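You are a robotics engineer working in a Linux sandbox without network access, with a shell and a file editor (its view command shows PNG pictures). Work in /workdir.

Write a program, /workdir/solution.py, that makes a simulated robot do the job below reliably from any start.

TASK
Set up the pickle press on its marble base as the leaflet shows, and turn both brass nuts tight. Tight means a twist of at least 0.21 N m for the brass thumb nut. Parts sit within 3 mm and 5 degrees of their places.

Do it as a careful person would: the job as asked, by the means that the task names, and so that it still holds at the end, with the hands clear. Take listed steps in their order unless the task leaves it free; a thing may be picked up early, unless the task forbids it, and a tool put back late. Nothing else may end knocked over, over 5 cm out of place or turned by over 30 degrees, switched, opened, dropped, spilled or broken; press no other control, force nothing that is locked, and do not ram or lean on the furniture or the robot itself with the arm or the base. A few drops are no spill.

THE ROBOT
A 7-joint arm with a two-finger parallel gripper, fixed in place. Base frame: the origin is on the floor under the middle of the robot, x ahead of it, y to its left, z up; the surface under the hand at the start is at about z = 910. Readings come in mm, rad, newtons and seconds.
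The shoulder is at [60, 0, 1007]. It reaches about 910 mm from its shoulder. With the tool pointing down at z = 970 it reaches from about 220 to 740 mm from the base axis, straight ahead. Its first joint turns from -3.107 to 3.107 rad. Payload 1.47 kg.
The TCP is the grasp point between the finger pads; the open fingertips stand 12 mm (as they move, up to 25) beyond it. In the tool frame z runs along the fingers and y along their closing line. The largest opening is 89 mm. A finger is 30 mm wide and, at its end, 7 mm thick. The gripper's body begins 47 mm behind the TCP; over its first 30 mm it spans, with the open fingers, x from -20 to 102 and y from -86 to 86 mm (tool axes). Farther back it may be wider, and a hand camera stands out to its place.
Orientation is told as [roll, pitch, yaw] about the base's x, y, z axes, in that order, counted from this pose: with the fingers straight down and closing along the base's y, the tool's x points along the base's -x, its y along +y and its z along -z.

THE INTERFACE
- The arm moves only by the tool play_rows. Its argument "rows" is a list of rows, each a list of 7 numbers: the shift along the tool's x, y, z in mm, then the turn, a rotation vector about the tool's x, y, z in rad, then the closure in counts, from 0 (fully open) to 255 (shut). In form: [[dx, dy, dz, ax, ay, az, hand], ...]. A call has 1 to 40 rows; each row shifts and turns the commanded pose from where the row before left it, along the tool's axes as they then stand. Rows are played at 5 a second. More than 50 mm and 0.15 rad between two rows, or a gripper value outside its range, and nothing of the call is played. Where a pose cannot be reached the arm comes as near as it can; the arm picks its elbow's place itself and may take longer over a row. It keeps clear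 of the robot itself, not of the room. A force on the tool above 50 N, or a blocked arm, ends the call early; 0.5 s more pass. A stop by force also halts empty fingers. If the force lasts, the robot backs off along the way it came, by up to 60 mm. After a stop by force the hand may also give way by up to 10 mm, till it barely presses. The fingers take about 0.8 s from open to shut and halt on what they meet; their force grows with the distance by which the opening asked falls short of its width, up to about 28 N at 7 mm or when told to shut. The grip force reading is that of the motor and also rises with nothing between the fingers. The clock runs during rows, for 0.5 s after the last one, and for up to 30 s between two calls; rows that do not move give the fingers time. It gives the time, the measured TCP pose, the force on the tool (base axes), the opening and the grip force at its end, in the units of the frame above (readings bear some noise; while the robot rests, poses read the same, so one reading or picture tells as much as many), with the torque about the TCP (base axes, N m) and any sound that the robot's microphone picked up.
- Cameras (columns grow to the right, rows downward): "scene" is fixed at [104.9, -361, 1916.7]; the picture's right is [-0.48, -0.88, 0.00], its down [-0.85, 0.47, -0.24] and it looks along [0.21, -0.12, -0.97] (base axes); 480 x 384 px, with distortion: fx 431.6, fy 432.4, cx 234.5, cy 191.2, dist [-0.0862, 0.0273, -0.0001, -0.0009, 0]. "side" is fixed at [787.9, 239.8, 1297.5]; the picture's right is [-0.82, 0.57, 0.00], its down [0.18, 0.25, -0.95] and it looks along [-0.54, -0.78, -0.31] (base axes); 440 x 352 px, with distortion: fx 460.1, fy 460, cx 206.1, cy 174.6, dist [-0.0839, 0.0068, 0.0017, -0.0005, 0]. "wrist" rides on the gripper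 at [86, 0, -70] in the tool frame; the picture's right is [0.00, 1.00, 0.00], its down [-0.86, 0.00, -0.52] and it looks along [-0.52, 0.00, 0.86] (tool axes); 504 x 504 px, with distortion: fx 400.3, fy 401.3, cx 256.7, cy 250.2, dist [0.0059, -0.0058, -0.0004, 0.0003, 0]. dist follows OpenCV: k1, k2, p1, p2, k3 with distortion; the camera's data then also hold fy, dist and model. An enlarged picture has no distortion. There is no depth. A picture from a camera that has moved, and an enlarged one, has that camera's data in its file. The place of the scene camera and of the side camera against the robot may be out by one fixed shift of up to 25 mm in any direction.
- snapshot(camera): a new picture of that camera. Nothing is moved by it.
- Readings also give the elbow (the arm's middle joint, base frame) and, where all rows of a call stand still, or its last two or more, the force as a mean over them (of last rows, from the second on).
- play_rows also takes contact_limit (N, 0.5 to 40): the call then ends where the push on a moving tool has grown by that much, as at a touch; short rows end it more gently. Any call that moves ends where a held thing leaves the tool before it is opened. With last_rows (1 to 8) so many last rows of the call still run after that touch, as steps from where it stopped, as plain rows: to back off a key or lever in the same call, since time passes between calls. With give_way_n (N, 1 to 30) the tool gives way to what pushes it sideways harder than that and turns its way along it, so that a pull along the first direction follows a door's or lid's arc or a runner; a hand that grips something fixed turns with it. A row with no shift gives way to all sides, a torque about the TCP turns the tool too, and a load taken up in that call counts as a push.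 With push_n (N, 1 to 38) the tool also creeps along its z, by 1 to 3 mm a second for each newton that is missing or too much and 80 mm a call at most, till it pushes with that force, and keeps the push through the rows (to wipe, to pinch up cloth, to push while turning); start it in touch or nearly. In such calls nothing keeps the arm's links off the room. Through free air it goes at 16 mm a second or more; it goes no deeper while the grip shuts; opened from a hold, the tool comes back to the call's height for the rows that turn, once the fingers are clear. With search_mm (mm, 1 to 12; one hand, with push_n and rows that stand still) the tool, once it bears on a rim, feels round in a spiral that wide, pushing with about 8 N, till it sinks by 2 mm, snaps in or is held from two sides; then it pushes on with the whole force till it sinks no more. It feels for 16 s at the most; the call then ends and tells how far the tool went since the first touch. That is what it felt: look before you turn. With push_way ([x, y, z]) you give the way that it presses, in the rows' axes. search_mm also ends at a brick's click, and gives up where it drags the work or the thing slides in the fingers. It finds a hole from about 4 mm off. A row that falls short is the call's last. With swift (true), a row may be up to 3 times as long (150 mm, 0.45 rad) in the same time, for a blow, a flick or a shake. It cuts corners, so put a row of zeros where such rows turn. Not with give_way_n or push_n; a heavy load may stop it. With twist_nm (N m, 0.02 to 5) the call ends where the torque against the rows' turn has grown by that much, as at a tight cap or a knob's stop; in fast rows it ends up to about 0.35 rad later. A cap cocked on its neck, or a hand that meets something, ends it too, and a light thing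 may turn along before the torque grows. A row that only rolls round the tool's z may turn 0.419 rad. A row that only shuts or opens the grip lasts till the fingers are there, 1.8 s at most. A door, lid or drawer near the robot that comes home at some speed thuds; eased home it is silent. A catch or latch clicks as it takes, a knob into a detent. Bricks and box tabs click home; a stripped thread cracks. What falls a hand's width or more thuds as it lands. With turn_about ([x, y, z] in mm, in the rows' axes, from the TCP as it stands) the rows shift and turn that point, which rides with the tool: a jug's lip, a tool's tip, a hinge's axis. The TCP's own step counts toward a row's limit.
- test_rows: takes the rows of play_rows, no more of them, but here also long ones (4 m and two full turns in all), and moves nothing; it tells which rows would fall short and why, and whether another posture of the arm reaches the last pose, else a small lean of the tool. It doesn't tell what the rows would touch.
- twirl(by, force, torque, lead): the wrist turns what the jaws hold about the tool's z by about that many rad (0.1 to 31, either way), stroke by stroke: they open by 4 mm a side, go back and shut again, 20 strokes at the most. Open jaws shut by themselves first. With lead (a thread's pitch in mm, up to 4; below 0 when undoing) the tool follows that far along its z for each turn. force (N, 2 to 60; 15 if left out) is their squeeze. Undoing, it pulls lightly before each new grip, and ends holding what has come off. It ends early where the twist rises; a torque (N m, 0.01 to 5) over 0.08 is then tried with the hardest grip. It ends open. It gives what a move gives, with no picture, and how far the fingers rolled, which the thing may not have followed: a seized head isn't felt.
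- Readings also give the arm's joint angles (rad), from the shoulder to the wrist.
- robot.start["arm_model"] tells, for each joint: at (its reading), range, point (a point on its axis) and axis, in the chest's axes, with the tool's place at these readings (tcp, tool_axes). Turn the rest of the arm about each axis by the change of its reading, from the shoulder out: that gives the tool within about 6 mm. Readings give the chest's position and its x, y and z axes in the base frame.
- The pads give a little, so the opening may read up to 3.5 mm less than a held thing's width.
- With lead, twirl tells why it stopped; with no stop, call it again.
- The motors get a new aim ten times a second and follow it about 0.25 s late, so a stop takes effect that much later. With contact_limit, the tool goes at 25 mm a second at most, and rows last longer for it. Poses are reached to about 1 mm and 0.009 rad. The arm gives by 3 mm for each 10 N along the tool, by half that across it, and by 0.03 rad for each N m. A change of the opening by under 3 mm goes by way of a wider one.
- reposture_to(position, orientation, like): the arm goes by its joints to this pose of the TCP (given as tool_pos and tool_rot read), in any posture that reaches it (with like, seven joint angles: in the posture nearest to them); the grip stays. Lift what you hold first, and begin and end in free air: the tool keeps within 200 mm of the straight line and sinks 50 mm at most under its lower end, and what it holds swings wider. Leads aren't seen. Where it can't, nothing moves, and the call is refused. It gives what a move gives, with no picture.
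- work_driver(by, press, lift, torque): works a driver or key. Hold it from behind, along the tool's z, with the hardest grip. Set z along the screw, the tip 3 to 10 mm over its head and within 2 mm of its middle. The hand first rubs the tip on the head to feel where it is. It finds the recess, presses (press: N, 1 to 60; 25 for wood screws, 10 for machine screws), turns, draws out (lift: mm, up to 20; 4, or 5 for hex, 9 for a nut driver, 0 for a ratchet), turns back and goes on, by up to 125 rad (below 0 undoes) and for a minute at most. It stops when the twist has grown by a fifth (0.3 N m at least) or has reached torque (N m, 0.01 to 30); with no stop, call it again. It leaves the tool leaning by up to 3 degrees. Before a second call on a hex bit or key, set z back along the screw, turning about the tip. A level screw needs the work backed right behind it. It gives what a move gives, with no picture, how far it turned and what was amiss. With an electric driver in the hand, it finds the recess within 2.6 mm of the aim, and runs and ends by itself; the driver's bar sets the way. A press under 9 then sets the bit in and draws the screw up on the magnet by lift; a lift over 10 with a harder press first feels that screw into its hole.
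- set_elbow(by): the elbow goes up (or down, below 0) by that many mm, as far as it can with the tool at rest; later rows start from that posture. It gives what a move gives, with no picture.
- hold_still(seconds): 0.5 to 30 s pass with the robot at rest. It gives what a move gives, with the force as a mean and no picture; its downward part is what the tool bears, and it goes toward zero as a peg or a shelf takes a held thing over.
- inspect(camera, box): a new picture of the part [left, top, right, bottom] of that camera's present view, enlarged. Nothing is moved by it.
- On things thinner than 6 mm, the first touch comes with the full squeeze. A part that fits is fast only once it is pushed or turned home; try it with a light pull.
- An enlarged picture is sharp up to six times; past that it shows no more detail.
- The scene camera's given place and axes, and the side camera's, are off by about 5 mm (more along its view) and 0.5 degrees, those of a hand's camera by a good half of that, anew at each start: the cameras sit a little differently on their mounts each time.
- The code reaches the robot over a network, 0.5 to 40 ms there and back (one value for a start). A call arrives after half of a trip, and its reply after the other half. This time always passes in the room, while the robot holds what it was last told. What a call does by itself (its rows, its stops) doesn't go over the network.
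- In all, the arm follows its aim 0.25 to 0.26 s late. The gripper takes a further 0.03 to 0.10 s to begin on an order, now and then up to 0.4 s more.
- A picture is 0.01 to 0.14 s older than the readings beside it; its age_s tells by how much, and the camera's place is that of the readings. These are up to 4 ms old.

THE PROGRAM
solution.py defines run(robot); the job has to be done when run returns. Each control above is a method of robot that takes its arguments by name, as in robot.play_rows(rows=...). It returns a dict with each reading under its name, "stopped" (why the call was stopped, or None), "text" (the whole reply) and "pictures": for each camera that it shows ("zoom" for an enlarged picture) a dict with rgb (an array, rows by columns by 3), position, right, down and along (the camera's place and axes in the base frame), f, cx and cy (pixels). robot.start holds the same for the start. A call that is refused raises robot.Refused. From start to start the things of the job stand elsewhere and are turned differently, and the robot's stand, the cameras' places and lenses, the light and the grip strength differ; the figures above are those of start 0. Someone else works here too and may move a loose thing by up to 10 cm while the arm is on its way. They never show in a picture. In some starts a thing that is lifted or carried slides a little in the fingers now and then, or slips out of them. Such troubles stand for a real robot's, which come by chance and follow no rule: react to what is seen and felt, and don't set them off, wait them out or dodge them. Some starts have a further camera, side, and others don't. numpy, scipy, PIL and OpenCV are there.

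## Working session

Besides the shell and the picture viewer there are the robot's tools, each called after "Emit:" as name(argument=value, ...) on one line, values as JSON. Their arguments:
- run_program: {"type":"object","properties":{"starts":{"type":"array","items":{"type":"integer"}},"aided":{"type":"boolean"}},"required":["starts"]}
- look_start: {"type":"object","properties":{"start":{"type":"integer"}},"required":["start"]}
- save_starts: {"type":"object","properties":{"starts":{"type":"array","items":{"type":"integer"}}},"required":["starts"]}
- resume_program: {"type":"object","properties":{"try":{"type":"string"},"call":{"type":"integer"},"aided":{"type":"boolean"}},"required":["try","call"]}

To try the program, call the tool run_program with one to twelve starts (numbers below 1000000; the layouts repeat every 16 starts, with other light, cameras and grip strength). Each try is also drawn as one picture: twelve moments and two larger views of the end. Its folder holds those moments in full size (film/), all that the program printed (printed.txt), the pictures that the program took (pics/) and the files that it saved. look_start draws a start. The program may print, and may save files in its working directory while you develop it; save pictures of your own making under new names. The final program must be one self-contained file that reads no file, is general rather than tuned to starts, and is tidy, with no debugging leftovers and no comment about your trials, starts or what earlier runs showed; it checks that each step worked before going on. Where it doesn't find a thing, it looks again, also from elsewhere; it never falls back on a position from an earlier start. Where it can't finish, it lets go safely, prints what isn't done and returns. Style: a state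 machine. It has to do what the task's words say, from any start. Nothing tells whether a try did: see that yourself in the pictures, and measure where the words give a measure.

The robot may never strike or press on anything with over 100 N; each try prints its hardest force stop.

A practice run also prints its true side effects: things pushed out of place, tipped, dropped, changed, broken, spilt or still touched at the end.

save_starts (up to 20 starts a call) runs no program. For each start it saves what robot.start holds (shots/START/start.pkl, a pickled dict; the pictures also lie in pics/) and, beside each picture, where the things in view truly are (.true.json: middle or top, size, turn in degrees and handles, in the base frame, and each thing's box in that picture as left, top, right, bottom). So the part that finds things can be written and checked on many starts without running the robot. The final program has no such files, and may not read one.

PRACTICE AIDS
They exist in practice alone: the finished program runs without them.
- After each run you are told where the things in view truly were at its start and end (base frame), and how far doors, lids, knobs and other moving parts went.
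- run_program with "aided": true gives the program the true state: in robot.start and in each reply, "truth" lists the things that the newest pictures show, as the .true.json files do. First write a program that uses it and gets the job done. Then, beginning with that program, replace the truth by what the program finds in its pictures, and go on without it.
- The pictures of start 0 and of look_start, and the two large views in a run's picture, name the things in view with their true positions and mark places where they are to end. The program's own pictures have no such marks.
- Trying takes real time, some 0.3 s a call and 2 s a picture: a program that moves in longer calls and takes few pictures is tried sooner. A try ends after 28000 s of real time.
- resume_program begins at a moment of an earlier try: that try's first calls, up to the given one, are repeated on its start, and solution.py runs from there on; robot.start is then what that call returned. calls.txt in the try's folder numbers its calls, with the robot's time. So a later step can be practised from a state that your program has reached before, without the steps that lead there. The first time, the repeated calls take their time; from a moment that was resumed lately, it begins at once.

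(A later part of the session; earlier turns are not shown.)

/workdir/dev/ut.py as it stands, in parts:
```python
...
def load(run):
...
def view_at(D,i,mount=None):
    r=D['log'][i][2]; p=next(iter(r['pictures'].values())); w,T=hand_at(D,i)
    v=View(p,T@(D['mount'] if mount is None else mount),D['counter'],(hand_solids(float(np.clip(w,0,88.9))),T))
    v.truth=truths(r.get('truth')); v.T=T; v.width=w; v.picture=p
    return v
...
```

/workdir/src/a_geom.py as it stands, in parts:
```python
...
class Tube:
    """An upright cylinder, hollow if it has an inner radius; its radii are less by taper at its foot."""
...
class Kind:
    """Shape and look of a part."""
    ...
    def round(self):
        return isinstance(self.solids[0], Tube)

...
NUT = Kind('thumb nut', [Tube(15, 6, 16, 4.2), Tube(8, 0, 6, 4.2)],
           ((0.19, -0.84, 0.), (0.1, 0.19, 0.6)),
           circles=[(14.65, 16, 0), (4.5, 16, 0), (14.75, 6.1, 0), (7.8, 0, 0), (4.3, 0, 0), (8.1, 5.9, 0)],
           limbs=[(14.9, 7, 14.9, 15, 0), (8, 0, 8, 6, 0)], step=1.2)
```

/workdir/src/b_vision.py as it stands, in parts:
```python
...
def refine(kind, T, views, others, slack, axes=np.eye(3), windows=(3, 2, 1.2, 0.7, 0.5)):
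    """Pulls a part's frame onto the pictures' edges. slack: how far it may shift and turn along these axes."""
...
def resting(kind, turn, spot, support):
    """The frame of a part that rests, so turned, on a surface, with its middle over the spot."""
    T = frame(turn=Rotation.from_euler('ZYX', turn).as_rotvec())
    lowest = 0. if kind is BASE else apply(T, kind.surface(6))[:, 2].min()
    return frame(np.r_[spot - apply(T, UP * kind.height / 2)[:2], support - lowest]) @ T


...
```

```bash
cd /workdir && cat src/d_grasp.py
```

```text
# ---------------------------------------------------------------- grasps

@dataclass(frozen=True)
class Grip:
    """How a kind of part is held. Heights are in the part's frame."""
    width: float                 # what the opening reads with the part between the pads
    opening: float               # the opening with which the fingers go around it
    middle: float                # height of the place that is pinched
    bottom: float = 0.           # the fingertips stay above this height
    leans: tuple = ()            # turns about the closing line, in degrees; they add reach
    rim: float = 0.              # radius of the rim, if that is what is pinched
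    shift: float = 0.            # how far off its middle it is held, towards the camera

    @property
    def parted(self):
        """The opening with which the fingers let go."""
        return min(self.width + 10, FULL_OPENING)


LEANS = (0, 8, -8, 15, -15, 22, -22)
GRIPS = {DISH: Grip(6, 15, 18, 11.5, LEANS[:5], rim=62.2),
         BASKET: Grip(5.6, 16, 58, 46.5, LEANS[:5], rim=44.2),
         PLATE: Grip(20, 38, 25, 12.5, LEANS),
         BLOCK: Grip(41.2, 58, 20, 8, LEANS),
         BAR: Grip(32, 48, 9, 1.5, (0, 8, 15, 22), shift=12),
         NUT: Grip(29.6, 44, 10.5, 1.5, LEANS)}
FALLEN_GRIPS = {PLATE: Grip(83.6, FULL_OPENING, 5.5), BLOCK: GRIPS[BLOCK], BAR: Grip(18, 36, 9), NUT: GRIPS[NUT]}
PAD = 14.                        # half the width of a pad


@dataclass(eq=False)
class Part:
    kind: Kind
    seat: tuple = (0, 0, 0)      # its place, in the base's frame
    entry: float = 0.            # how far above that place it begins to be guided
    T: np.ndarray = None         # where it was last seen
    done: bool = False
    dropped: bool = False        # whether it may lie in any way
    troubles: float = 0.
    hint: np.ndarray = None      # where to look first while its frame is unknown
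    blocked: list = field(default_factory=list)    # where the fingertips were bound when they met something

    @property
    def middle(self):
        return apply(self.T, UP * self.kind.height / 2)


@dataclass
class Grasp:
    grip: Grip
    hand: np.ndarray             # the hand's frame in the part's frame
    in_hand: np.ndarray          # the part's frame in the tool frame, once the fingers have shut
    back: np.ndarray             # the step from the grasp to the pose from which the hand goes in
    cocked: float = 0.           # by how much the opening may then read more than the grip's width


def holds(kind):
    """The hand's frames in the part's frame, but for turns about the part's axis, each with its cost."""
    grip = GRIPS[kind]
    for side in (1, -1) if grip.rim else (1,):
        for lean in rad(grip.leans):
            hand = to_frames([0, 0, 0, 0, -lean, 0])
            depth = (grip.middle - grip.bottom - PAD * abs(np.sin(lean))) / np.cos(lean)
            hand[:3, 3] = [-grip.shift, side * grip.rim, grip.middle] + hand[:3, 2] * (depth - tip_length(grip.width))
            yield hand, 350 * abs(lean)


def rolls(kind):
    """Turns about its length with which the bar can be taken close to a wall."""
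    return [0.] if kind.round else rad([0, 6, -6, 10, -10, 14, -14])


def spins(kind):
    return [frame(turn=UP * a) for a in rad(np.arange(0, 360, 15 if kind.round else 180))]


def turnings(kind, T, turn):
    """Grasps with which a fallen part is turned towards upright by at most this angle.

    Gives the hand's pose, and its roll and pitch for letting go. The bar is only rolled until it drops flat.
    """
    grip, top = FALLEN_GRIPS[kind], T[:2, 2]
    turn, yaws = min(turn, tilt(T)), [np.arctan2(top[1], top[0])]
    if not kind.round:
        ways = [((0, 0, heading(T) + back), (roll, 0)) for back in (0, np.pi) for roll in rad([45, -45])]
    elif turn:
        yaws = yaws if np.linalg.norm(top) > 0.15 else rad(np.arange(0, 360, 15))
        pitches = span(max(turn - rad(30), 0), min(turn, rad(60)) + 1e-6, rad(15))
        ways = [((0, pitch, yaw), (0, pitch - turn)) for pitch in pitches for yaw in yaws]
    else:
        others = np.arange(0, 360, 180 if np.linalg.norm(top) > 0.15 else 30)
        ways = [((0, pitch, yaws[0] + other), (0, pitch)) for pitch in rad([0, -12, 12, -24]) for other in rad(others)]
    steps = grid(span(-12, 12, 1), [0.], span(0, 14, 1))      # of the fingertips' middle from the pinched place
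    for angles, release in ways:
        hand = to_frames([*apply(T, UP * grip.middle), *angles]) @ frame(-UP * tip_length(grip.width))
        part, hold = apply(invert(hand) @ T, kind.surface(3)), np.minimum(steps[:, 2], PAD - np.abs(steps[:, 0]))
        for up, opening, least in ((hand[2, :3], grip.width, 1.5), (to_frames([0, 0, 0, *release, 0])[2, :3], grip.parted, -1.5)):
            hold[steps @ up + (hand_points(opening) @ up).min() < (part @ up).min() + least] = 0
        if hold.max() >= 2:
            yield to_pose(hand @ frame(steps[hold.argmax()])), release


def fingertips(pose, opening):
    return apply(to_frames(pose), [[0, side * (opening / 2 + 4), tip_length(opening)] for side in (1, -1)])


def backed(pose, by):
    """The pose drawn back along the fingers."""
    return pose - np.r_[to_frames(pose)[:3, 2] * by, 0, 0, 0]


def tightness(room, poses, opening):
    """The cost of having the hand at these poses, which grows as things come nearer."""
    return {0: np.inf, 2: 200, 6: 60, 12: 0}[room.clearance(poses, hand_points(opening))]


def placings(room, kind, hold, goal, entry):
    """The poses in which the hand can set a part down at a goal, each with its cost."""
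    found = []
    for spin in spins(kind):
        pose = to_pose(goal @ spin @ hold)
        way = [pose, raised(pose, entry + 4)]
        if reachable(way, FULL_REACH).all():
            cost = tightness(room, way, GRIPS[kind].parted) + 4 * max(0, stretch(raised(pose, entry + 25)) - 630)
            if cost < np.inf:
                found.append((pose, cost))
    return found
```

```bash
cd /workdir && sed -n 1,330p src/e_job.py
```

```text
# ---------------------------------------------------------------- the job

THREAD_LEAD, THREAD_LENGTH, TIGHT = 1.25, 6.5, 0.32
# Where the camera looks during the survey: the spot (outwards and leftwards from the base), the hand's yaw from
# the base's bearing, and its lean.
SURVEY = [(40, 110, 16, 0), (0, 200, 30, -8), (-20, 240, 70, 15), (-140, 240, 70, 15), (-170, 0, 160, -22),
          (-140, -260, 290, 15), (-20, -260, 290, 15), (0, -220, 330, -8), (40, -110, 344, 0)]
NUDGES = [(0, 0), (0, 0), (0.7, 0), (-0.4, 0.6), (-0.4, -0.6)]    # sideways, for one try after another at setting a part in
ASIDE_GAP, ASIDE_ENTRY = 6., 16.  # a spot aside is planned this far above the counter, and neared from this far above
PATIENCE = 8                     # troubles with one part before the job is given up


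def within_reach(pose):
    """The nearest pose along the line from the shoulder that the arm reaches with ease."""
    out = np.r_[unit(pose[:2] - SHOULDER[:2]), 0, 0, 0, 0]
    for shift in sorted(range(-400, 200, 10), key=abs):
        if reachable(pose + shift * out, EASY_REACH - 3):
            return pose + shift * out
    raise Trouble('that place is out of reach')


class Job:
    """The state machine: each state is a method that returns the next one."""

    def __init__(self, robot):
        self.robot, self.arm = robot, Arm(robot)
        self.base = Part(BASE)
        self.parts = [Part(DISH, (0, 0, 24), 4), Part(BASKET, (0, 0, 29), 6), Part(PLATE, (0, 0, 73.5), 22),
                      Part(BLOCK, (0, 0, 84.5), 26), Part(BAR, (0, 0, 125), 25),
                      Part(NUT, (POST_X, 0, 149.5), 0.5), Part(NUT, (-POST_X, 0, 149.5), 0.5)]
        self.part = self.base        # the part being worked on
        self.planes, self.bare = [], None
        self.middle = None           # the middle of the workplace
        self.grasp = None
        self.in_hand = None          # the part's frame in the tool frame, as last measured
        self.aside = None            # where the part is being put, if not in its place
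        self.taken = None            # the hand's pose when it took the part
        self.final = None            # the hand's pose for letting go of it
        self.trouble = None

    def run(self):
        state = self.survey
        while state:
            try:
                state = state()
            except Trouble as trouble:
                print(f'{self.part.kind.name}: {trouble}')
                self.trouble = trouble
                self.part.troubles += 1
                state = self.recover if self.part.troubles < PATIENCE else self.give_up

    # ------------------------------------------------------------ what is known

    def known(self, but=None):
        return [p for p in [self.base] + self.parts if p.T is not None and p is not but]

    def others(self, part):
        return [(p.kind.solids, p.T) for p in self.known(part)]

    def room(self, without=None):
        return Room(self.middle, self.planes, self.bare, self.known(without))

    def floor(self, but=None):
        """The height above which nothing loose can be, even if it has been moved unseen."""
        return max([COUNTER + 40] + [COUNTER + 24 + p.kind.height for p in self.parts if not p.done and p is not but])

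    def place_of(self, part):
        """The frame in which a part belongs: on the base's axis, as far as the part that guides it allows."""
        goal = self.base.T @ frame(part.seat)
        if part.kind in (BASKET, PLATE, BLOCK):
            off = (self.parts[self.parts.index(part) - 1].T[:3, 3] - goal[:3, 3]) * [1, 1, 0]
            goal[:3, 3] += off - unit(off) * min(np.linalg.norm(off), 0.6)
        return goal

    def goal(self):
        return self.place_of(self.part) if self.aside is None else self.aside

    def misplaced(self, part, T, sunk=0.):
        """How far a frame is from the part's place: sideways at the farthest end, upwards, and in tilt."""
        place = self.base.T @ frame(part.seat)
        ends = np.array([[0, 0, 0.]] if part.kind.round else [[POST_X, 0, 0], [-POST_X, 0, 0]])
        apart = [np.linalg.norm((apply(T, e) - apply(place, ends))[:, :2], axis=1).max() for e in (ends, -ends)]
        return min(apart), T[2, 3] - place[2, 3] + sunk, tilt(T)

    def surroundings(self, part, by):
        return (apply(part.T, part.kind.surface(6))[::5, None] + by * np.vstack([np.eye(3), -np.eye(3)])).reshape(-1, 3)

    def track(self, part, view, spread=9.):
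        """Fits a resting part near where it was last seen."""
        step = 0.75 * part.kind.step
        shifts = grid(span(-spread, spread, step), span(-spread, spread, step), [0.])
        slacks = (STILL, FLAT) if part is self.base else ([3, 3, 0.3, 0.002, 0.002, 0.05], [5, 5, 3, 0.02, 0.02, 0.05])
        return follow(part.kind, [part.T], shifts, view, self.others(part), *slacks)

    def find_in(self, part, views, **how):
        """Looks for a part all over these views."""
        taken = [p.middle for p in self.known(part) if p.kind is part.kind]
        fit = find(part.kind, views, self.middle, self.others(part), taken, **how)
        fit.T = part.kind.nearest(fit.T, np.eye(4) if part.T is None else part.T)
        return fit

    def fit_in_hand(self, view):
        """Fits the held part, which may have slid between the pads or swung about their closing line."""
        kind, hand, others = self.part.kind, self.arm.T, self.others(self.part)
        T, axes, step = hand @ self.in_hand, hand[:3, :3], 0.75 * kind.step
        shifts = grid(span(-7, 7, step), [0.], span(-5, 19, step)) @ axes.T
        sag = 0.015 if GRIPS[kind].rim else 0.003
        tight, slack = [0.5, 0.5, 0.25, sag, 0.004, 0.005], [4, 0.7, 4, sag, 0.02, 0.01]
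        fit = follow(kind, [frame(-UP * slid) @ T for slid in range(0, 19, 3)], shifts, view, others, tight, slack, axes)
        if not fit.sure:
            seeds = [about(apply(hand, UP * 18), axes[:, 1] * a) @ T for a in rad([-30, -20, -12, -6, 6, 12, 20, 30])]
            swung = search(kind, seeds, shifts, [view], others, slack, axes)
            fit = swung if swung.score > fit.score + 0.03 else fit
        return fit

    def measure_in_hand(self):
        """Sees how the held part sits in the fingers now."""
        part, arm = self.part, self.arm
        part.T = arm.T @ self.in_hand
        fit = self.fit_in_hand(arm.look(self.surroundings(part, 12)))
        if not fit.good:
            raise Trouble('it cannot be made out between the fingers')
        part.T, self.in_hand = fit.T, invert(arm.T) @ fit.T

    def check_press(self):
        """Follows the base, and what is set up on it, if it has been moved."""
        base, view = self.base, self.arm.look()
        still = refine(BASE, base.T, [view], self.others(base), STILL, windows=(1, 0.7, 0.5))
        if still.edges < 0.55:
            fit = best_of(self.track(base, view, 6), self.find_in(base, [view]))
            if fit.good and fit.edges > still.edges + 0.2:
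                motion = fit.T @ invert(base.T)
                for part in [base] + [p for p in self.parts if p.done]:
                    part.T = motion @ part.T

    # ------------------------------------------------------------ moving about

    def body(self):
        """Points on the hand and on what it holds, in the tool frame."""
        points = hand_points(round(self.arm.opening))
        return np.vstack([points, apply(self.in_hand, self.part.kind.surface(7))]) if self.arm.holding else points

    def travel(self, goal):
        """Goes to a pose by a free way. A steep pitch is taken up and given up on the spot."""
        arm, held = self.arm, self.part if self.arm.holding else None
        room, floor, body = self.room(held), self.floor(held), self.body()
        stops = [pose * [1, 1, 1, 1, 0, 1] for pose in (arm.aim, goal) if pose[4] > STEEP]
        for stop in stops:
            stop[2] = max(stop[2], room.lowest(stop, body, floor)[0])
        for stop in stops + [goal]:
            arm.follow(room.route(arm.aim, stop, body, floor), 28 if arm.holding else 35)
        arm.settle(goal)

    def look_at(self, target, yaw):
        """Takes the camera to where it sees a target from above, at about this yaw."""
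        room, body = self.room(), self.body()
        for turn in rad(sorted(range(-300, 301, 30), key=abs)):
            around = bearing(target) + np.clip(yaw + turn - bearing(target), rad(35), rad(325))
            pose = viewpoint(target, around, 0., 300)
            pose[2] = max(pose[2], room.lowest(pose, body, self.floor())[0])
            if pose[2] < 1200:
                self.travel(within_reach(pose))
                return self.arm.look()
        raise Trouble('there is no room for a look')

    def tour(self):
        """Goes round the workplace, well above it, and takes pictures."""
        arm, ahead = self.arm, bearing(self.middle)
        out, left = np.array([np.cos(ahead), np.sin(ahead), 0]), np.array([-np.sin(ahead), np.cos(ahead), 0])
        arm.set_opening(FULL_OPENING)
        shots = []
        for e, t, yaw, lean in SURVEY[::1 if arm.aim[5] - ahead < np.pi else -1]:
            spot = np.r_[self.middle[:2], COUNTER] + e * out + t * left
            pose = within_reach(viewpoint(spot, ahead + rad(yaw), rad(lean), 400 if lean > -15 else 340))
            if self.bare is not None and not shots:
                self.travel(pose)
            else:
                arm.move(pose, 40)
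                arm.settle()
            shots.append(arm.shot())
        return shots

    def withdraw(self, by):
        """Draws the open hand back from a part, upwards as far as the arm reaches."""
        arm = self.arm
        way = line(arm.aim, backed(arm.aim, min(by, 28)), 2)
        first = way[:max(1, np.cumprod(reachable(way, FULL_REACH)).sum())][-1]
        arm.follow([first[None], within_reach(raised(first, max(by - 28, 0)))[None]], 14)

    # ------------------------------------------------------------ finding things

    def survey(self):
        """Finds the workplace, checks the hand camera's mount, and maps the walls and the parts."""
        arm, picture = self.arm, self.robot.start['pictures']['scene']
        self.middle = View(picture, told_frame(picture)).on_counter([[picture['cx'], picture['cy']]])[0]
        ahead = bearing(self.middle)
        start = np.r_[SHOULDER[0] + 340 * np.cos(ahead), 340 * np.sin(ahead), 1220, 0, 0, 0]
        start[5] = np.clip(arm.aim[5], ahead + rad(20), ahead + rad(340))
        arm.move(start, 40)
        start[5] = ahead + rad(20 if start[5] - ahead < np.pi else 340)
        arm.move(start)
        arm.settle()
        shots = [arm.shot()]
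        arm.counter = counter_colour([shots[0][0]])
        fit = self.find_in(self.base, [arm.view(shots[0])])
        if fit.good:
            self.middle = fit.T[:3, 3]
        shots += self.tour()

        pictures = [picture for picture, _ in shots]
        matches = match_pictures(pictures)
        arm.mount, arm.counter = calibrate(shots, matches, arm.mount), counter_colour(pictures)
        views = [arm.view(shot) for shot in shots]
        for part in [self.base] + self.parts:
            fit = self.find_in(part, views)
            part.T = fit.T if fit.good else None
        if self.base.T is None:
            raise Trouble('it is nowhere to be seen')
        self.base.T = refine(BASE, self.base.T, views, self.others(self.base), FLAT, windows=(1.5, 1, 0.7, 0.5)).T
        self.middle = self.base.T[:3, 3]
        self.planes = steep_planes(triangulate(views, matches), np.array([p.middle for p in self.known()]))
        self.bare = bare_counter(views, map_cells(self.middle))
        return self.next_part

    def next_part(self):
        self.part = next((p for p in self.parts if not p.done), None)
        if self.part is None:
            self.part = self.base
            return self.finish
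        return self.locate if self.part.T is None else self.approach

    def locate(self):
        """Looks for the part: first around where it was, from two sides, then all over the counter."""
        part, views = self.part, []
        part.T = None
        if part.hint is not None:
            self.arm.set_opening(FULL_OPENING)
            spot = np.r_[part.hint[:2], COUNTER + 20]
            for turn in (0, rad(60) * np.sign(bearing(spot) + np.pi - self.arm.aim[5])):
                views.append(self.look_at(spot, self.arm.aim[5] + turn))
        how = dict(fallen=True, supports=range(0, 151, 12))
        fit = self.find_in(part, views, **how) if views else Fit(np.eye(4))
        if not fit.sure:
            views += [self.arm.view(shot) for shot in self.tour()]
            fit = best_of(fit, self.find_in(part, views, **how))
        if not fit.good:
            raise Trouble('it is nowhere to be seen')
        part.T = fit.T
        return self.approach

    # ------------------------------------------------------------ picking up

    def free_spots(self, part):
        """Frames on the bare counter where a part can be put down for a new grasp, the nearest first."""
        room, kind, spots = self.room(part), part.kind, []
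        foot = kind.solids[0].surface(8) * [1, 1, 0]
        around = np.vstack([(foot[:, None] + circle(10, 0, 8)).reshape(-1, 3), circle(52, 0, 4), circle(30, 0, 4)])
        hand = np.vstack([foot, *(circle(r, 0, 8) for r in span(5, 75, 7))])
        for r, a in grid(np.arange(320, 561, 30), bearing(self.middle) + rad(np.arange(-40, 41, 4))):
            for yaw in [0.] if kind.round else rad(np.arange(0, 180, 15)):
                spot = frame([SHOULDER[0] + r * np.cos(a), r * np.sin(a), COUNTER + ASIDE_GAP], UP * yaw)
                if not room.covered(apply(spot, around)) and room.maps[0][room.cells(apply(spot, hand))].max() < COUNTER + 30:
                    spots.append(spot)
                    break
        return sorted(spots, key=lambda T: np.linalg.norm(T[:3, 3] - (part.middle + self.middle) / 2))

    def way_back(self, room, pose, opening, draw=backed):
        """The step from a grasp to the pose from which the hand looks at the part and goes in; None if there is none."""
        poses = np.array([draw(pose, by) for by in range(45, 160, 5)])
        free = poses[:, 2] >= room.lowest(poses, hand_points(opening), self.floor(), margin=6, above=25)
        return poses[free.argmax()] - pose if free.any() and reachable(poses[free.argmax()]) else None

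    def choose_grasp(self, room, T, aside):
        """The best grasp of the part, lying at T, for bringing it to its place or to a spot aside; None if there is none."""
        part, grip = self.part, GRIPS[self.part.kind]
        goal, entry = (self.place_of(part), part.entry) if aside is None else (aside, ASIDE_ENTRY)
        best, best_cost, support = None, np.inf, apply(T, part.kind.surface(6))[:, 2].min()
        for hold, hold_cost in holds(part.kind):
            if part.kind is NUT and aside is None and hold_cost:
                continue
            ends = placings(room, part.kind, hold, goal, entry)
            for spin, roll in product(spins(part.kind) if ends else (), rolls(part.kind)[:1 if aside is None else None]):
                hand = about(UP * grip.middle, [roll, 0, 0]) @ spin @ hold
                hand[2, 3] += abs(np.sin(roll)) * grip.opening / 2
                pose = to_pose(T @ hand)
                cost = hold_cost + 600 * abs(roll) + 30 * abs(pose[5] - self.arm.aim[5]) + self.repeats(pose, grip)
                cost += min(c + 60 * abs(end[5] - pose[5]) for end, c in ends)
                cost += 500 * max(np.hypot(*pose[3:5]) - rad(23), 0)
                if cost >= best_cost or np.hypot(*pose[3:5]) > STEEP or not reachable([pose, raised(pose, 60)]).all():
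                    continue
                points = apply(to_frames(pose), hand_points(grip.opening))
                covered = room.covered(points)
                cost += np.inf if (roll and covered > 0.3) or points[:, 2].min() < support - 0.5 else 150 * covered
                cost += tightness(room, [backed(pose, by) for by in (0, 25, 50)], grip.opening)
                back = self.way_back(room, pose, grip.opening) if cost < best_cost else None
                if back is not None:
                    held = about(UP * grip.middle, [roll / 2, 0, 0]) @ spin @ hold
                    best, best_cost = Grasp(grip, hand, invert(held), back, 18 * abs(np.sin(roll))), cost
        return best

    def repeats(self, pose, grip):
        """The cost of taking the fingertips to where they have met something before."""
        return 400 * sum(np.linalg.norm(fingertips(pose, grip.opening) - tip, axis=1).min() < 18 for tip in self.part.blocked)

    def plan_pick(self):
        """Chooses the grasp, and with it whether the part goes to its place or first to a free spot."""
        room, self.final = self.room(self.part), None
        for self.aside in [None] + self.free_spots(self.part)[:9:4] if tilt(self.part.T) < rad(50) else []:
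            self.grasp = self.choose_grasp(room, self.part.T, self.aside)
            if self.grasp:
                return True
        return self.part.kind in FALLEN_GRIPS and tilt(self.part.T) > rad(8) and self.plan_righting(room)

    def turning_grasps(self, room, T, turn, spare=8):
        """The grasps that there is room for, of those that turn the part from T, each with its roll and pitch for letting go."""
        kind, grip, found = self.part.kind, FALLEN_GRIPS[self.part.kind], []
        for pose, release in turnings(kind, T, turn):
            back = self.way_back(room, pose, grip.opening, raised) if reachable(pose, spare=spare) else None
            if back is not None:
                hand = invert(T) @ to_frames(pose)
                cost = tightness(room, [pose], grip.opening) + self.repeats(pose, grip) + 200 * abs(pose[4])
                found.append((cost + 30 * abs(pose[5] - self.arm.aim[5]), Grasp(grip, hand, invert(hand), back), release))
        return [way[1:] for way in sorted(found, key=lambda way: way[0]) if way[0] < np.inf]

    def plan_righting(self, room):
        """Plans a quarter turn of a fallen part onto a free spot, or else moves it to where that can be done."""
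        kind, T, spots = self.part.kind, self.part.T, self.free_spots(self.part)
        for turn in (np.pi / 2, 0):
            for (self.grasp, release), self.aside in product(self.turning_grasps(room, T, turn)[:3], spots):
```

```bash
cd /workdir && sed -n 330,620p src/e_job.py
```

```text
            for (self.grasp, release), self.aside in product(self.turning_grasps(room, T, turn)[:3], spots):
                grip, in_hand = self.grasp.grip, self.grasp.in_hand
                body = np.vstack([hand_points(grip.parted), apply(in_hand, kind.surface(3))])
                for yaw in (bearing(self.aside[:3, 3]) + rad([90, 270]) if kind.round else heading(self.aside) + rad([0, 180])):
                    hand = to_frames([0, 0, 0, *release, yaw])
                    middle, lowest = apply(hand @ in_hand, UP * kind.height / 2), apply(hand, body)[:, 2].min()
                    self.final = to_pose(frame(self.aside[:3, 3] - [*middle[:2], lowest]) @ hand)
                    after = to_frames(raised(self.final, -ASIDE_GAP)) @ in_hand
                    way = [self.final, raised(self.final, 60)]
                    if reachable(way).all() and room.clearance(way, hand_points(grip.parted)) == 12 and (
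                            tilt(after) < rad(60) or not kind.round or self.turning_grasps(room, after, np.pi / 2, 16)):
                        return True
        return False

    def sight(self, part):
        """Looks where the part lies, which should be where it was last seen."""
        arm = self.arm
        view = arm.look(self.surroundings(part, 14))
        fit = self.track(part, view)
        if not fit.sure:
            fit = best_of(fit, self.find_in(part, [view, arm.look()], fallen=part.dropped))
        if not fit.good:
            raise Trouble('it is no longer where it was')
        part.T = fit.T

    def go_over(self, hand, back):
        """Goes to where the hand starts in towards its frame on the part. Tells whether the part is still there."""
        part = self.part
        planned = part.T @ hand
        self.travel(to_pose(planned) + back)
        self.sight(part)
        change = invert(planned) @ part.T @ hand
        return np.linalg.norm(change[:3, 3]) < 6 and angle(change) < rad(5)

    def once_more(self):
        self.part.troubles += 0.5
        return self.approach if self.part.troubles < PATIENCE else self.give_up

    def approach(self):
        """Plans a grasp and goes to just above the part."""
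        part = self.part
        if (part.kind is BAR and len(part.blocked) >= 4) or not self.plan_pick():
            return self.drag
        self.arm.set_opening(self.grasp.grip.opening)
        return self.take if self.go_over(self.grasp.hand, self.grasp.back) else self.once_more

    def plan_drag(self):
        """A pull at one end of the bar over bare counter, along its length and then out to one side.

        Gives the hand's frame on the bar and the shifts at the corner and at the end of its way, in the bar's frame.
        """
        T, room = self.part.T, self.room(self.part)
        for length, way, side in product(range(170, -1, -10), (1, -1), (1, -1)):
            swept = np.vstack([grid(way * span(125, 126 + length, 4), span(-8, 8, 4), [0.]),
                               grid(way * span(length + 40, length + 108, 4), side * span(30, 75, 4), [0.])])
            if room.covered(apply(T, swept)) > 0.1:
                continue
            shifts = np.array([[way * length, 0, 0], [way * length, side * 60, 0]])
            for lean in rad([10, 20, 30]):
                hand = to_frames([way * 70, 0, BAR.height, 0, -lean, -side * np.pi / 2])
                hand[:3, 3] -= hand[:3, :3] @ [PAD, 0, tip_length(0)]
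                start, corner, end = (to_pose(T @ frame(shift) @ hand) for shift in (np.zeros(3), *shifts))
                poses = [backed(start, 60), *line(start, corner, 10), *line(corner, end, 10), backed(end, 60)]
                if reachable(poses).all() and room.clearance(poses, hand_points(0)) == 12:
                    return hand, shifts
        raise Trouble('the hand finds no way to take it')

    def drag(self):
        """Pulls the bar out of a narrow place, with the fingertips pressed on it."""
        part, arm = self.part, self.arm
        if part.kind is not BAR or part.T[2, 3] > COUNTER + 6:
            raise Trouble('the hand finds no way to take it')
        hand, shifts = self.plan_drag()
        back = self.way_back(self.room(), to_pose(part.T @ hand), 0)
        if back is None:
            raise Trouble('the hand finds no way to take it')
        arm.set_opening(0)
        if self.go_over(hand, back):
            pose = to_pose(part.T @ hand, arm.aim[5])
            arm.move(raised(pose, 8))
            arm.settle()
            arm.feel(raised(pose, -5), step=1.5)
            corner, end = (arm.aim + np.r_[part.T[:2, :2] @ shift[:2], 0, 0, 0, 0] for shift in shifts)
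            way = np.vstack([[arm.aim] * 5, line(arm.aim, corner, 8), line(corner, end, 6)])
            arm.play(way, push_n=8, push_way=[float(c) for c in -arm.T[2, :3]])
            part.T, part.blocked = part.T @ frame(shifts.mean(0)), []
            self.withdraw(100)
            self.sight(part)
        return self.once_more

    def take(self):
        """Lowers the fingers around the part, shuts them and lifts it."""
        part, arm, grip = self.part, self.arm, self.grasp.grip
        pose = to_pose(part.T @ self.grasp.hand, arm.aim[5])
        arm.move(pose + self.grasp.back - 8 * unit(self.grasp.back))
        arm.settle()
        for _ in range(3):
            touched = arm.feel(pose)
            if not touched or arm.pose[2] - pose[2] < 3:
                break
        if arm.pose[2] - pose[2] >= 3:
            part.blocked += list(fingertips(pose, grip.opening))
            raise Blocked('the fingers met something on their way down')
        if touched:
            arm.move(backed(arm.aim, 0.7))
        fit = self.track(part, arm.look(self.surroundings(part, 10)), 4)
        if not fit.good or np.abs(fit.T[:3, 3] - part.T[:3, 3]).max() > 5:
            raise Trouble('it is not between the fingers')
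        part.T, planned = fit.T, self.grasp.in_hand
        self.in_hand = frame((invert(arm.T) @ part.T - planned)[:3, 3] * [1, 0, 1]) @ planned
        arm.closure = 255
        arm.play(np.array([arm.aim] * 3))
        if not grip.width - 2.5 < arm.opening < grip.width + self.grasp.cocked + 2.5:
            raise Trouble(f'the fingers shut to {arm.opening:.1f} mm instead of {grip.width:.1f} mm')
        arm.holding, self.taken = True, arm.aim
        arm.move(raised(arm.aim, 12), 4)
        return self.carry

    # ------------------------------------------------------------ setting down

    def entry(self):
        return self.part.entry if self.aside is None else ASIDE_ENTRY

    def plan_placing(self):
        """Chooses the hand's pose for letting go of the part: at its goal, or failing that where it was taken."""
        part = self.part
        ends = placings(self.room(part), part.kind, invert(self.in_hand), self.goal(), self.entry())
        if ends:
            self.final = min(ends, key=lambda end: end[1] + 60 * abs(end[0][5] - self.arm.aim[5]))[0]
        else:
            self.final = raised(self.taken, ASIDE_GAP)
            self.aside = to_frames(self.final) @ self.in_hand

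    def carry(self):
        """Takes the part to above its goal, or as near to that as the arm reaches at a safe height."""
        part = self.part
        if self.final is None:
            self.plan_placing()
        pose = raised(self.final, self.entry() + 10)
        pose[2] = max(pose[2], self.room(part).lowest(pose, self.body(), self.floor(part), 6)[0])
        self.travel(within_reach(pose))
        return self.set_down if self.aside is None else self.put_aside

    def aim_at_goal(self):
        """Works out anew the pose that brings the part, as it now sits in the fingers, to its goal."""
        kind, goal, hand = self.part.kind, self.goal(), to_frames(self.final)
        T = hand @ self.in_hand
        lean = np.cross(T[:3, 2], goal[:3, 2])
        hand = frame(turn=unit(lean) * np.arcsin(min(np.linalg.norm(lean), 1))) @ hand
        if not kind.round:
            turn = heading(goal) - heading(hand @ self.in_hand)
            hand = frame(turn=UP * ((turn + np.pi / 2) % np.pi - np.pi / 2)) @ hand
        hand[:3, 3] += goal[:3, 3] - (hand @ self.in_hand)[:3, 3]
        self.final = to_pose(hand, self.final[5])
        if not reachable([self.final, raised(self.final, self.entry() + 3)], FULL_REACH + 1).all():
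            raise Trouble('it sits in the fingers so that its place is out of reach')

    def lower(self):
        """Brings the part over its goal and lowers it until it bears on something."""
        arm, above = self.arm, raised(self.final, self.entry() + 3)
        height = min(max(arm.aim[2], above[2]), above[2] + 3 + 40 * reachable(raised(above, 45)))
        for waypoint in (np.r_[arm.aim[:2], max(arm.aim[2], above[2]), arm.aim[3:]], np.r_[above[:2], height, above[3:]], above):
            if np.abs(waypoint - arm.aim).max() > 0.002:
                arm.feel(waypoint)
        if np.linalg.norm(arm.aim[:3] - above[:3]) > 1.5:
            return
        arm.settle(above)
        seat = self.final if self.aside is None else raised(self.final, -ASIDE_GAP)
        for _ in range(5):
            before = arm.pose[2]
            touched = arm.feel(raised(seat, -4), step=2)
            if not touched or arm.pose[2] - seat[2] < 1.2 or before - arm.pose[2] < 0.7:
                break

    def put_aside(self):
        self.lower()
        T = self.arm.T @ self.in_hand
        self.part.T = T if tilt(T) > rad(20) else frame(self.aside[:3, 3] - UP * ASIDE_GAP, UP * heading(T))
        self.part.blocked = []
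        return self.let_go

    def set_down(self):
        """Lines the part up with its place and lowers it until it sits."""
        part, arm = self.part, self.arm
        self.measure_in_hand()
        self.check_press()
        for nudge in NUDGES:
            self.aim_at_goal()
            self.final[:2] += nudge
            self.lower()
            self.measure_in_hand()
            off = part.T[:3, 3] - self.goal()[:3, 3]
            if off[2] < 2.2 and np.linalg.norm(off[:2]) < 2.5:
                if part.kind is not NUT:
                    return self.let_go
                if self.caught():
                    return self.screw
        raise Trouble('it does not go into its place')

    def let_go(self):
        part, arm = self.part, self.arm
        arm.set_opening(self.grasp.grip.parted)
        self.withdraw(60)
        if self.aside is None:
            return self.check_placed
        self.sight(part)
        return self.once_more

    def check_placed(self):
        """Sees that the part sits in its place."""
        part, arm = self.part, self.arm
        fit = self.track(part, arm.look(self.surroundings(part, 12)), 6)
        if not fit.good:
            raise Trouble('it is not where it was let go')
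        part.T = fit.T
        self.check_press()
        sideways, upwards, leaning = self.misplaced(part, part.T, THREAD_LENGTH * (part.kind is NUT))
        if sideways > 2.8 or abs(upwards) > 2.8 or leaning > rad(3.5):
            raise Trouble(f'it sits {sideways:.1f} mm beside and {upwards:.1f} mm above its place, '
                          f'tilted by {np.degrees(leaning):.1f} degrees')
        part.done = True
        return self.next_part

    # ------------------------------------------------------------ the nuts

    def caught(self):
        """Pulls lightly at the nut. Tells whether the thread holds it."""
        arm, start = self.arm, self.arm.aim
        held = arm.feel(raised(start, 4), step=1) and arm.pose[2] < start[2] + 2.5
        arm.move(start, 2)
        return held

    def screw(self):
        """Takes the nut anew, square on its stud, and turns it down until it is tight."""
        part, arm, grip = self.part, self.arm, GRIPS[NUT]
        arm.set_opening(grip.opening)
        place, hold = self.place_of(part), next(holds(NUT))[0]
        arm.settle(np.r_[(place @ hold)[:3, 3], 0, 0, arm.aim[5]])
        for _ in range(6):
            stopped = arm.call('twirl', by=31, force=15, torque=TIGHT, lead=THREAD_LEAD)
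            arm.aim = arm.pose
            if stopped:
                break
        self.withdraw(20)
        if 'torque asked' not in stopped:
            raise Trouble('it does not get tight')
        part.T = frame(-UP * THREAD_LENGTH) @ place
        return self.check_placed

    # ------------------------------------------------------------ trouble, and the end

    def recover(self):
        part, arm = self.part, self.arm
        if part is self.base:
            return self.survey
        if arm.holding:
            self.aside, self.final = next(iter(self.free_spots(part)), None), None
            arm.feel(raised(arm.aim, 5))
            return self.carry
        part.hint = arm.pose[:3] if isinstance(self.trouble, Lost) or part.T is None else part.middle
        if isinstance(self.trouble, Lost):
            part.T, part.dropped = None, True
            arm.call('hold_still', seconds=1.5)
        arm.set_opening(max(arm.opening, self.grasp.grip.opening if self.grasp else 0))
        self.withdraw(60)
        return self.approach if isinstance(self.trouble, Blocked) and not part.dropped else self.locate

    def finish(self):
        self.travel(within_reach(np.r_[self.arm.aim[:2], 1180, 0, 0, self.arm.aim[5]]))
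        print('The press is set up and both nuts are tight.')

    def give_up(self):
        """Sets down what the hand holds, and draws the hand away."""
        arm = self.arm
        try:
            if arm.holding:
                arm.feel(raised(arm.aim, COUNTER - 5 - arm.aim[2] + tip_length(arm.opening)))
            arm.set_opening(min(max(arm.opening + 10, 15), FULL_OPENING))
            self.withdraw(100)
        except Trouble as trouble:
            print(f'The hand could not be drawn away: {trouble}')
        print('Not done: ' + ', '.join(p.kind.name for p in self.parts if not p.done))


def run(robot):
    Job(robot).run()
```

```bash
cd /workdir && cat dev/wrap.py && cat dev/ed.py && cat dev/ut.py && cat dev/tr.sh && cat dev/show.py && cat /tmp/d3.py && cat /tmp/d2.py
```

```text
# ======== development recorder ========
import pickle as _pk, time as _tm, traceback as _tb, io as _io, contextlib as _cl
_KN={'press base':BASE,'drip dish':DISH,'cucumber basket':BASKET,'wooden pressing plate':PLATE,'green pressing block':BLOCK,'cross bar':BAR,'brass thumb nut':NUT}
class _Rec:
    def __init__(s,r): s.r=r; s.start=r.start; s.Refused=r.Refused; s.log=[('start',{},r.start)]; s.truth=r.start.get('truth'); s.f=open('trace.txt','w'); s.t=0; s.fits=[]
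    def w(s,*a): print(f'{len(s.log)-1:3d} {s.t:5.1f}',*a,file=s.f,flush=True)
    def __getattr__(s,n):
        def call(**k):
            try: r=getattr(s.r,n)(**k)
            except s.Refused as e: s.log.append((n,k,str(e))); s.w('REFUSED',n,e); raise
            s.log.append((n,k,r)); s.t=r.get('time_s',s.t)
            if r.get('pictures'): s.truth=r.get('truth')
            else:
                snd=[l for l in r['text'].split('\n') if 'sound' in l]
                o={a:b for a,b in k.items() if a not in('rows','like','position','orientation')}
                s.w('   ',n[:5],len(k.get('rows',[])) or '',o or '',r.get('tool_pos'),np.round(np.degrees(r.get('tool_rot',0))).astype(int),'F',r.get('mean force',r.get('wrist_force')),'T',r.get('wrist_torque'),'w',r.get('width'),r.get('fingers rolled',''),(r.get('stopped') or '')[:70],snd or '')
            return r
        return call
def _cmp(rec,kind,T):
    c=apply(T,UP*kind.height/2); ts=[t for t in rec.truth or [] if _KN.get(t['name']) is kind]
    s=f'{kind.name} {np.round(c,1)} yaw {np.degrees(heading(T)):.1f} tilt {np.degrees(tilt(T)):.1f}'
    if ts:
        t=min(ts,key=lambda t:np.linalg.norm(t['centre']-c)); s+=f" ERR {np.round(c-t['centre'],1)} (yaw {t['yaw']:.0f} tilt {t['tilt']})"
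    return s
_run=run
def run(robot):
    rec=_Rec(robot); g=globals()
    def wrap(name):
        f=getattr(Job,name)
        def h(self,*a,**k):
            rec.w('==',name,self.part.kind.name); t=_tm.process_time()
            try: return f(self,*a,**k)
            except Trouble as e: rec.w('!! TROUBLE',e); raise
            finally:
                if name=='survey':
                    rec.w('mount',np.round(self.arm.mount[:3,3],2),'planes',[(np.round(n,3),round(d)) for n,d in self.planes],'cpu',round(_tm.process_time()-t,1))
                    rec.truth=rec.start.get('truth')
                    for p in self.known(): rec.w('  ',_cmp(rec,p.kind,p.T))
                if name=='measure_in_hand': rec.w('  in hand',np.round(self.in_hand[:3,3],1),np.round(self.in_hand[:3,2],3))
        setattr(Job,name,h)
    for n in _STATES:
        if hasattr(Job,n): wrap(n)
    for n in ('search','find','refine','follow'):
        def mk(n,f):
            def h(kind,*a,**k):
                rec.depth=getattr(rec,'__dict__').get('depth',0)+1
                try: fit=f(kind,*a,**k)
                finally: rec.depth-=1
                if rec.depth==0:
                    rec.w('  ',n,f'e{fit.edges:.2f} c{fit.colour:.2f}',_cmp(rec,kind,fit.T)); rec.fits.append((len(rec.log)-1,n,kind.name,fit.T,fit.edges,fit.colour))
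                return fit
            return h
        g[n]=mk(n,g[n])
    job=Job(rec)
    try: (g.get('_main') or (lambda j:j.run()))(job)
    except BaseException: rec.w(_tb.format_exc()); print(_tb.format_exc()[-500:])
    finally: _pk.dump(dict(log=rec.log,fits=rec.fits,mount=job.arm.mount,counter=job.arm.counter,planes=job.planes,bare=job.bare,middle=job.middle),open('log.pkl','wb'))
_STATES='survey locate approach take carry set_down let_go check_placed screw recover finish give_up measure_in_hand drag audit start_thread tighten put_aside caught check_press'.split()
def sub(p,pairs):
    s=open(p).read()
    for a,b in pairs:
        if isinstance(a,tuple):
            assert s.count(a[0])==1,(a[0],s.count(a[0]))
            i=s.index(a[0]); j=s.index(a[1],i) if a[1] else len(s); s=s[:i]+b+s[j:]
        else:
            assert s.count(a)==1,(a,s.count(a)); s=s.replace(a,b)
    open(p,'w').write(s)
import sys,pickle,json,time,glob,os
exec(''.join(open(f).read() for f in sorted(glob.glob('/workdir/src/*.py'))))
np.set_printoptions(precision=2,suppress=True,linewidth=200)
KN={'press base':BASE,'drip dish':DISH,'cucumber basket':BASKET,'wooden pressing plate':PLATE,'green pressing block':BLOCK,'cross bar':BAR,'brass thumb nut':NUT}
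def truths(tr):
    return [(KN[t['name']],frame([*t['centre'][:2],t['centre'][2]-KN[t['name']].height/2],[0,0,rad(t['yaw'])]),t) for t in tr or [] if t['name'] in KN]
def overlay(view,items,scale=2,others=()):
    im=cv2.resize(view.rgb[:,:,::-1],None,fx=scale,fy=scale,interpolation=cv2.INTER_CUBIC)
    for k,T in items:
        o=Outline(k,T,view,[(a.solids,b) for a,b in list(items)+list(others) if b is not T])
        for u in view.project(apply(T,o.points)):
            cv2.circle(im,tuple(int(c) for c in np.round((u+.5)*scale-.5)),1,(0,0,255) if k is not NUT else (255,0,0),-1)
    return im
def sheet(name,ims,cols,size):
    ims=[cv2.resize(i,(size,int(size*i.shape[0]/i.shape[1])),interpolation=cv2.INTER_AREA) for i in ims]
    ims=[np.pad(i,((0,size-i.shape[0]),(0,0),(0,0))) for i in ims]
    while len(ims)%cols: ims.append(np.zeros_like(ims[0]))
    cv2.imwrite(name,np.vstack([np.hstack(ims[i:i+cols]) for i in range(0,len(ims),cols)]))
MOUNT0=np.eye(4); MOUNT0[:3,:3]=CAMERA_AXES; MOUNT0[:3,3]=CAMERA
def hand_at(D,i):
    L=D['log']; j=i
    while not isinstance(L[j][2],dict) or 'tool_pos' not in L[j][2]: j-=1
    q=L[j][2]; return q['width'],to_frames(np.r_[q['tool_pos'],q['tool_rot']])
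def survey_ids(D):
    P=pics(D); return P[:next((j for j,i in enumerate(P) if D['log'][i][0]=='inspect' or hand_at(D,i)[0]<80),len(P))]
def load(run):
    D=pickle.load(open(f'/workdir/runs/{run}/log.pkl','rb'))
    if np.shape(D['mount'])!=(4,4):
        f=f'/workdir/runs/{run}/mount.npy'
        if not os.path.exists(f):
            shots=[(D['log'][i][2]['pictures']['wrist'],(None,hand_at(D,i)[1])) for i in survey_ids(D)]
            np.save(f,calibrate(shots,match_pictures([p for p,_ in shots]),MOUNT0))
        D['mount']=np.load(f)
    return D
def view_at(D,i,mount=None):
    r=D['log'][i][2]; p=next(iter(r['pictures'].values())); w,T=hand_at(D,i)
    v=View(p,T@(D['mount'] if mount is None else mount),D['counter'],(hand_solids(float(np.clip(w,0,88.9))),T))
    v.truth=truths(r.get('truth')); v.T=T; v.width=w; v.picture=p
    return v
def pics(D): return [i for i,(n,k,r) in enumerate(D['log']) if n in('snapshot','inspect')]
#!/bin/bash
# tr.sh RUN FROM TO : trace between call numbers
awk -v a=$2 -v b=$3 '$1>=a && $1<=b' /workdir/runs/$1/trace.txt | sed -e 's/  */ /g' -e "s/{'contact_limit': \([0-9.]*\)}/L\1/" -e 's/: the force on the tool changed.*//' -e 's/ T \[[^]]*\]//' | grep -v "== measure_in\|== check_press" | cut -c1-${4:-170}
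# show.py RUN i j k: pictures with the last logged fits (red) drawn in
exec(open('/workdir/dev/ut.py').read())
D=load(sys.argv[1]); ims=[]
for a in sys.argv[2:]:
    i=int(a.rstrip('r')); v=view_at(D,i); fs=[f for f in D['fits'] if f[0]==i][:1]
    ims.append(overlay(v,[] if a[-1]=='r' else [(next(k for k in KN.values() if k.name==f[2]),f[3]) for f in fs],scale=1))
sheet('/workdir/o.png',ims,min(len(ims),3 if len(ims)>4 else 2),500 if len(ims)<=4 else 380)
exec(open('/workdir/dev/ut.py').read())
D=load('021_start37'); ims=[]
for i in (172,184,189,239):
    v=view_at(D,i); t=[t for k,T,t in v.truth if k is NUT and t['tilt']==180][0]
    T=resting(NUT,[0,np.pi,0],np.array(t['centre'][:2]),t['foot_top_z'][0])
    f=refine(NUT,T,[v],[],[3,3,.02,.001,.001,.01]); print(f.edges,apply(f.T,UP*8)-t['centre'])
    ims.append(overlay(v,[(NUT,f.T)],scale=1))
sheet('/workdir/o.png',ims,2,500)
exec(open('/workdir/dev/ut.py').read())
_s=search
def search(kind,seeds,*a,**k):
    t=time.time(); f=_s(kind,seeds,*a,**k); print(f'   {len(seeds):3d} seeds e{f.edges:.2f} c{f.colour:.2f} n{f.size} m{f.merit:.2f}',apply(f.T,UP*kind.height/2),f'tilt {np.degrees(tilt(f.T)):.0f} {time.time()-t:.1f}s'); return f
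for run,ids,kind,taken,high in [('021_start37',[165,168],NUT,[np.array([183,-522.])],1),('021_start37',[172,173],NUT,[np.array([183,-522.])],0),('021_start37',[239],NUT,[],0),('021_start37',[165,168],NUT,[np.array([244,-516.])],1),('021_start39',[50,53],DISH,[],1)]:
    D=load(run); V=[view_at(D,i) for i in ids]; t=time.time(); print(run,ids)
    f=find(kind,V,D['middle'],[],taken,True,range(0,151,12) if high else (0,12,22)); print('  ->',apply(f.T,UP*kind.height/2),np.degrees(tilt(f.T)).round(),f'{time.time()-t:.0f}s')
```

```bash
cd /workdir && cat > /tmp/d4.py <<'E'
exec(open('/workdir/dev/ut.py').read())
D=load('021_start37')
for r0,r1 in ((7.8,8.1),(8.4,8.6),(8.7,9),(9,9),(8.5,9),(9.3,9.3)):
    K=Kind('n',[Tube(15, 6, 16, 4.2), Tube(r1, 0, 6, 4.2)],NUT.colour,circles=[(14.65, 16, 0), (4.5, 16, 0), (14.75, 6.1, 0), (r0, 0, 0), (4.3, 0, 0), (r1, 5.9, 0)],limbs=[(14.9, 7, 14.9, 15, 0), (r1, 0, r1, 6, 0)], step=1.2)
    out=[]
    for i in (172,184,189,239):
        v=view_at(D,i); t=[t for k,T,t in v.truth if k is NUT and t['tilt']==180][0]
        T=resting(K,[0,np.pi,0],np.array(t['centre'][:2]),t['foot_top_z'][0])
        f=refine(K,T,[v],[],[3,3,.02,.001,.001,.01]); out.append(f.edges)
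    print(r0,r1,np.round(out,2))
E
python3 /tmp/d4.py
```

```text
7.8 8.1 [0.8  0.72 0.69 0.73]
8.4 8.6 [0.88 0.87 0.79 0.87]
8.7 9 [0.9  0.87 0.81 0.88]
9 9 [0.88 0.85 0.79 0.86]
8.5 9 [0.9  0.87 0.81 0.88]
9.3 9.3 [0.81 0.8  0.79 0.81]
```

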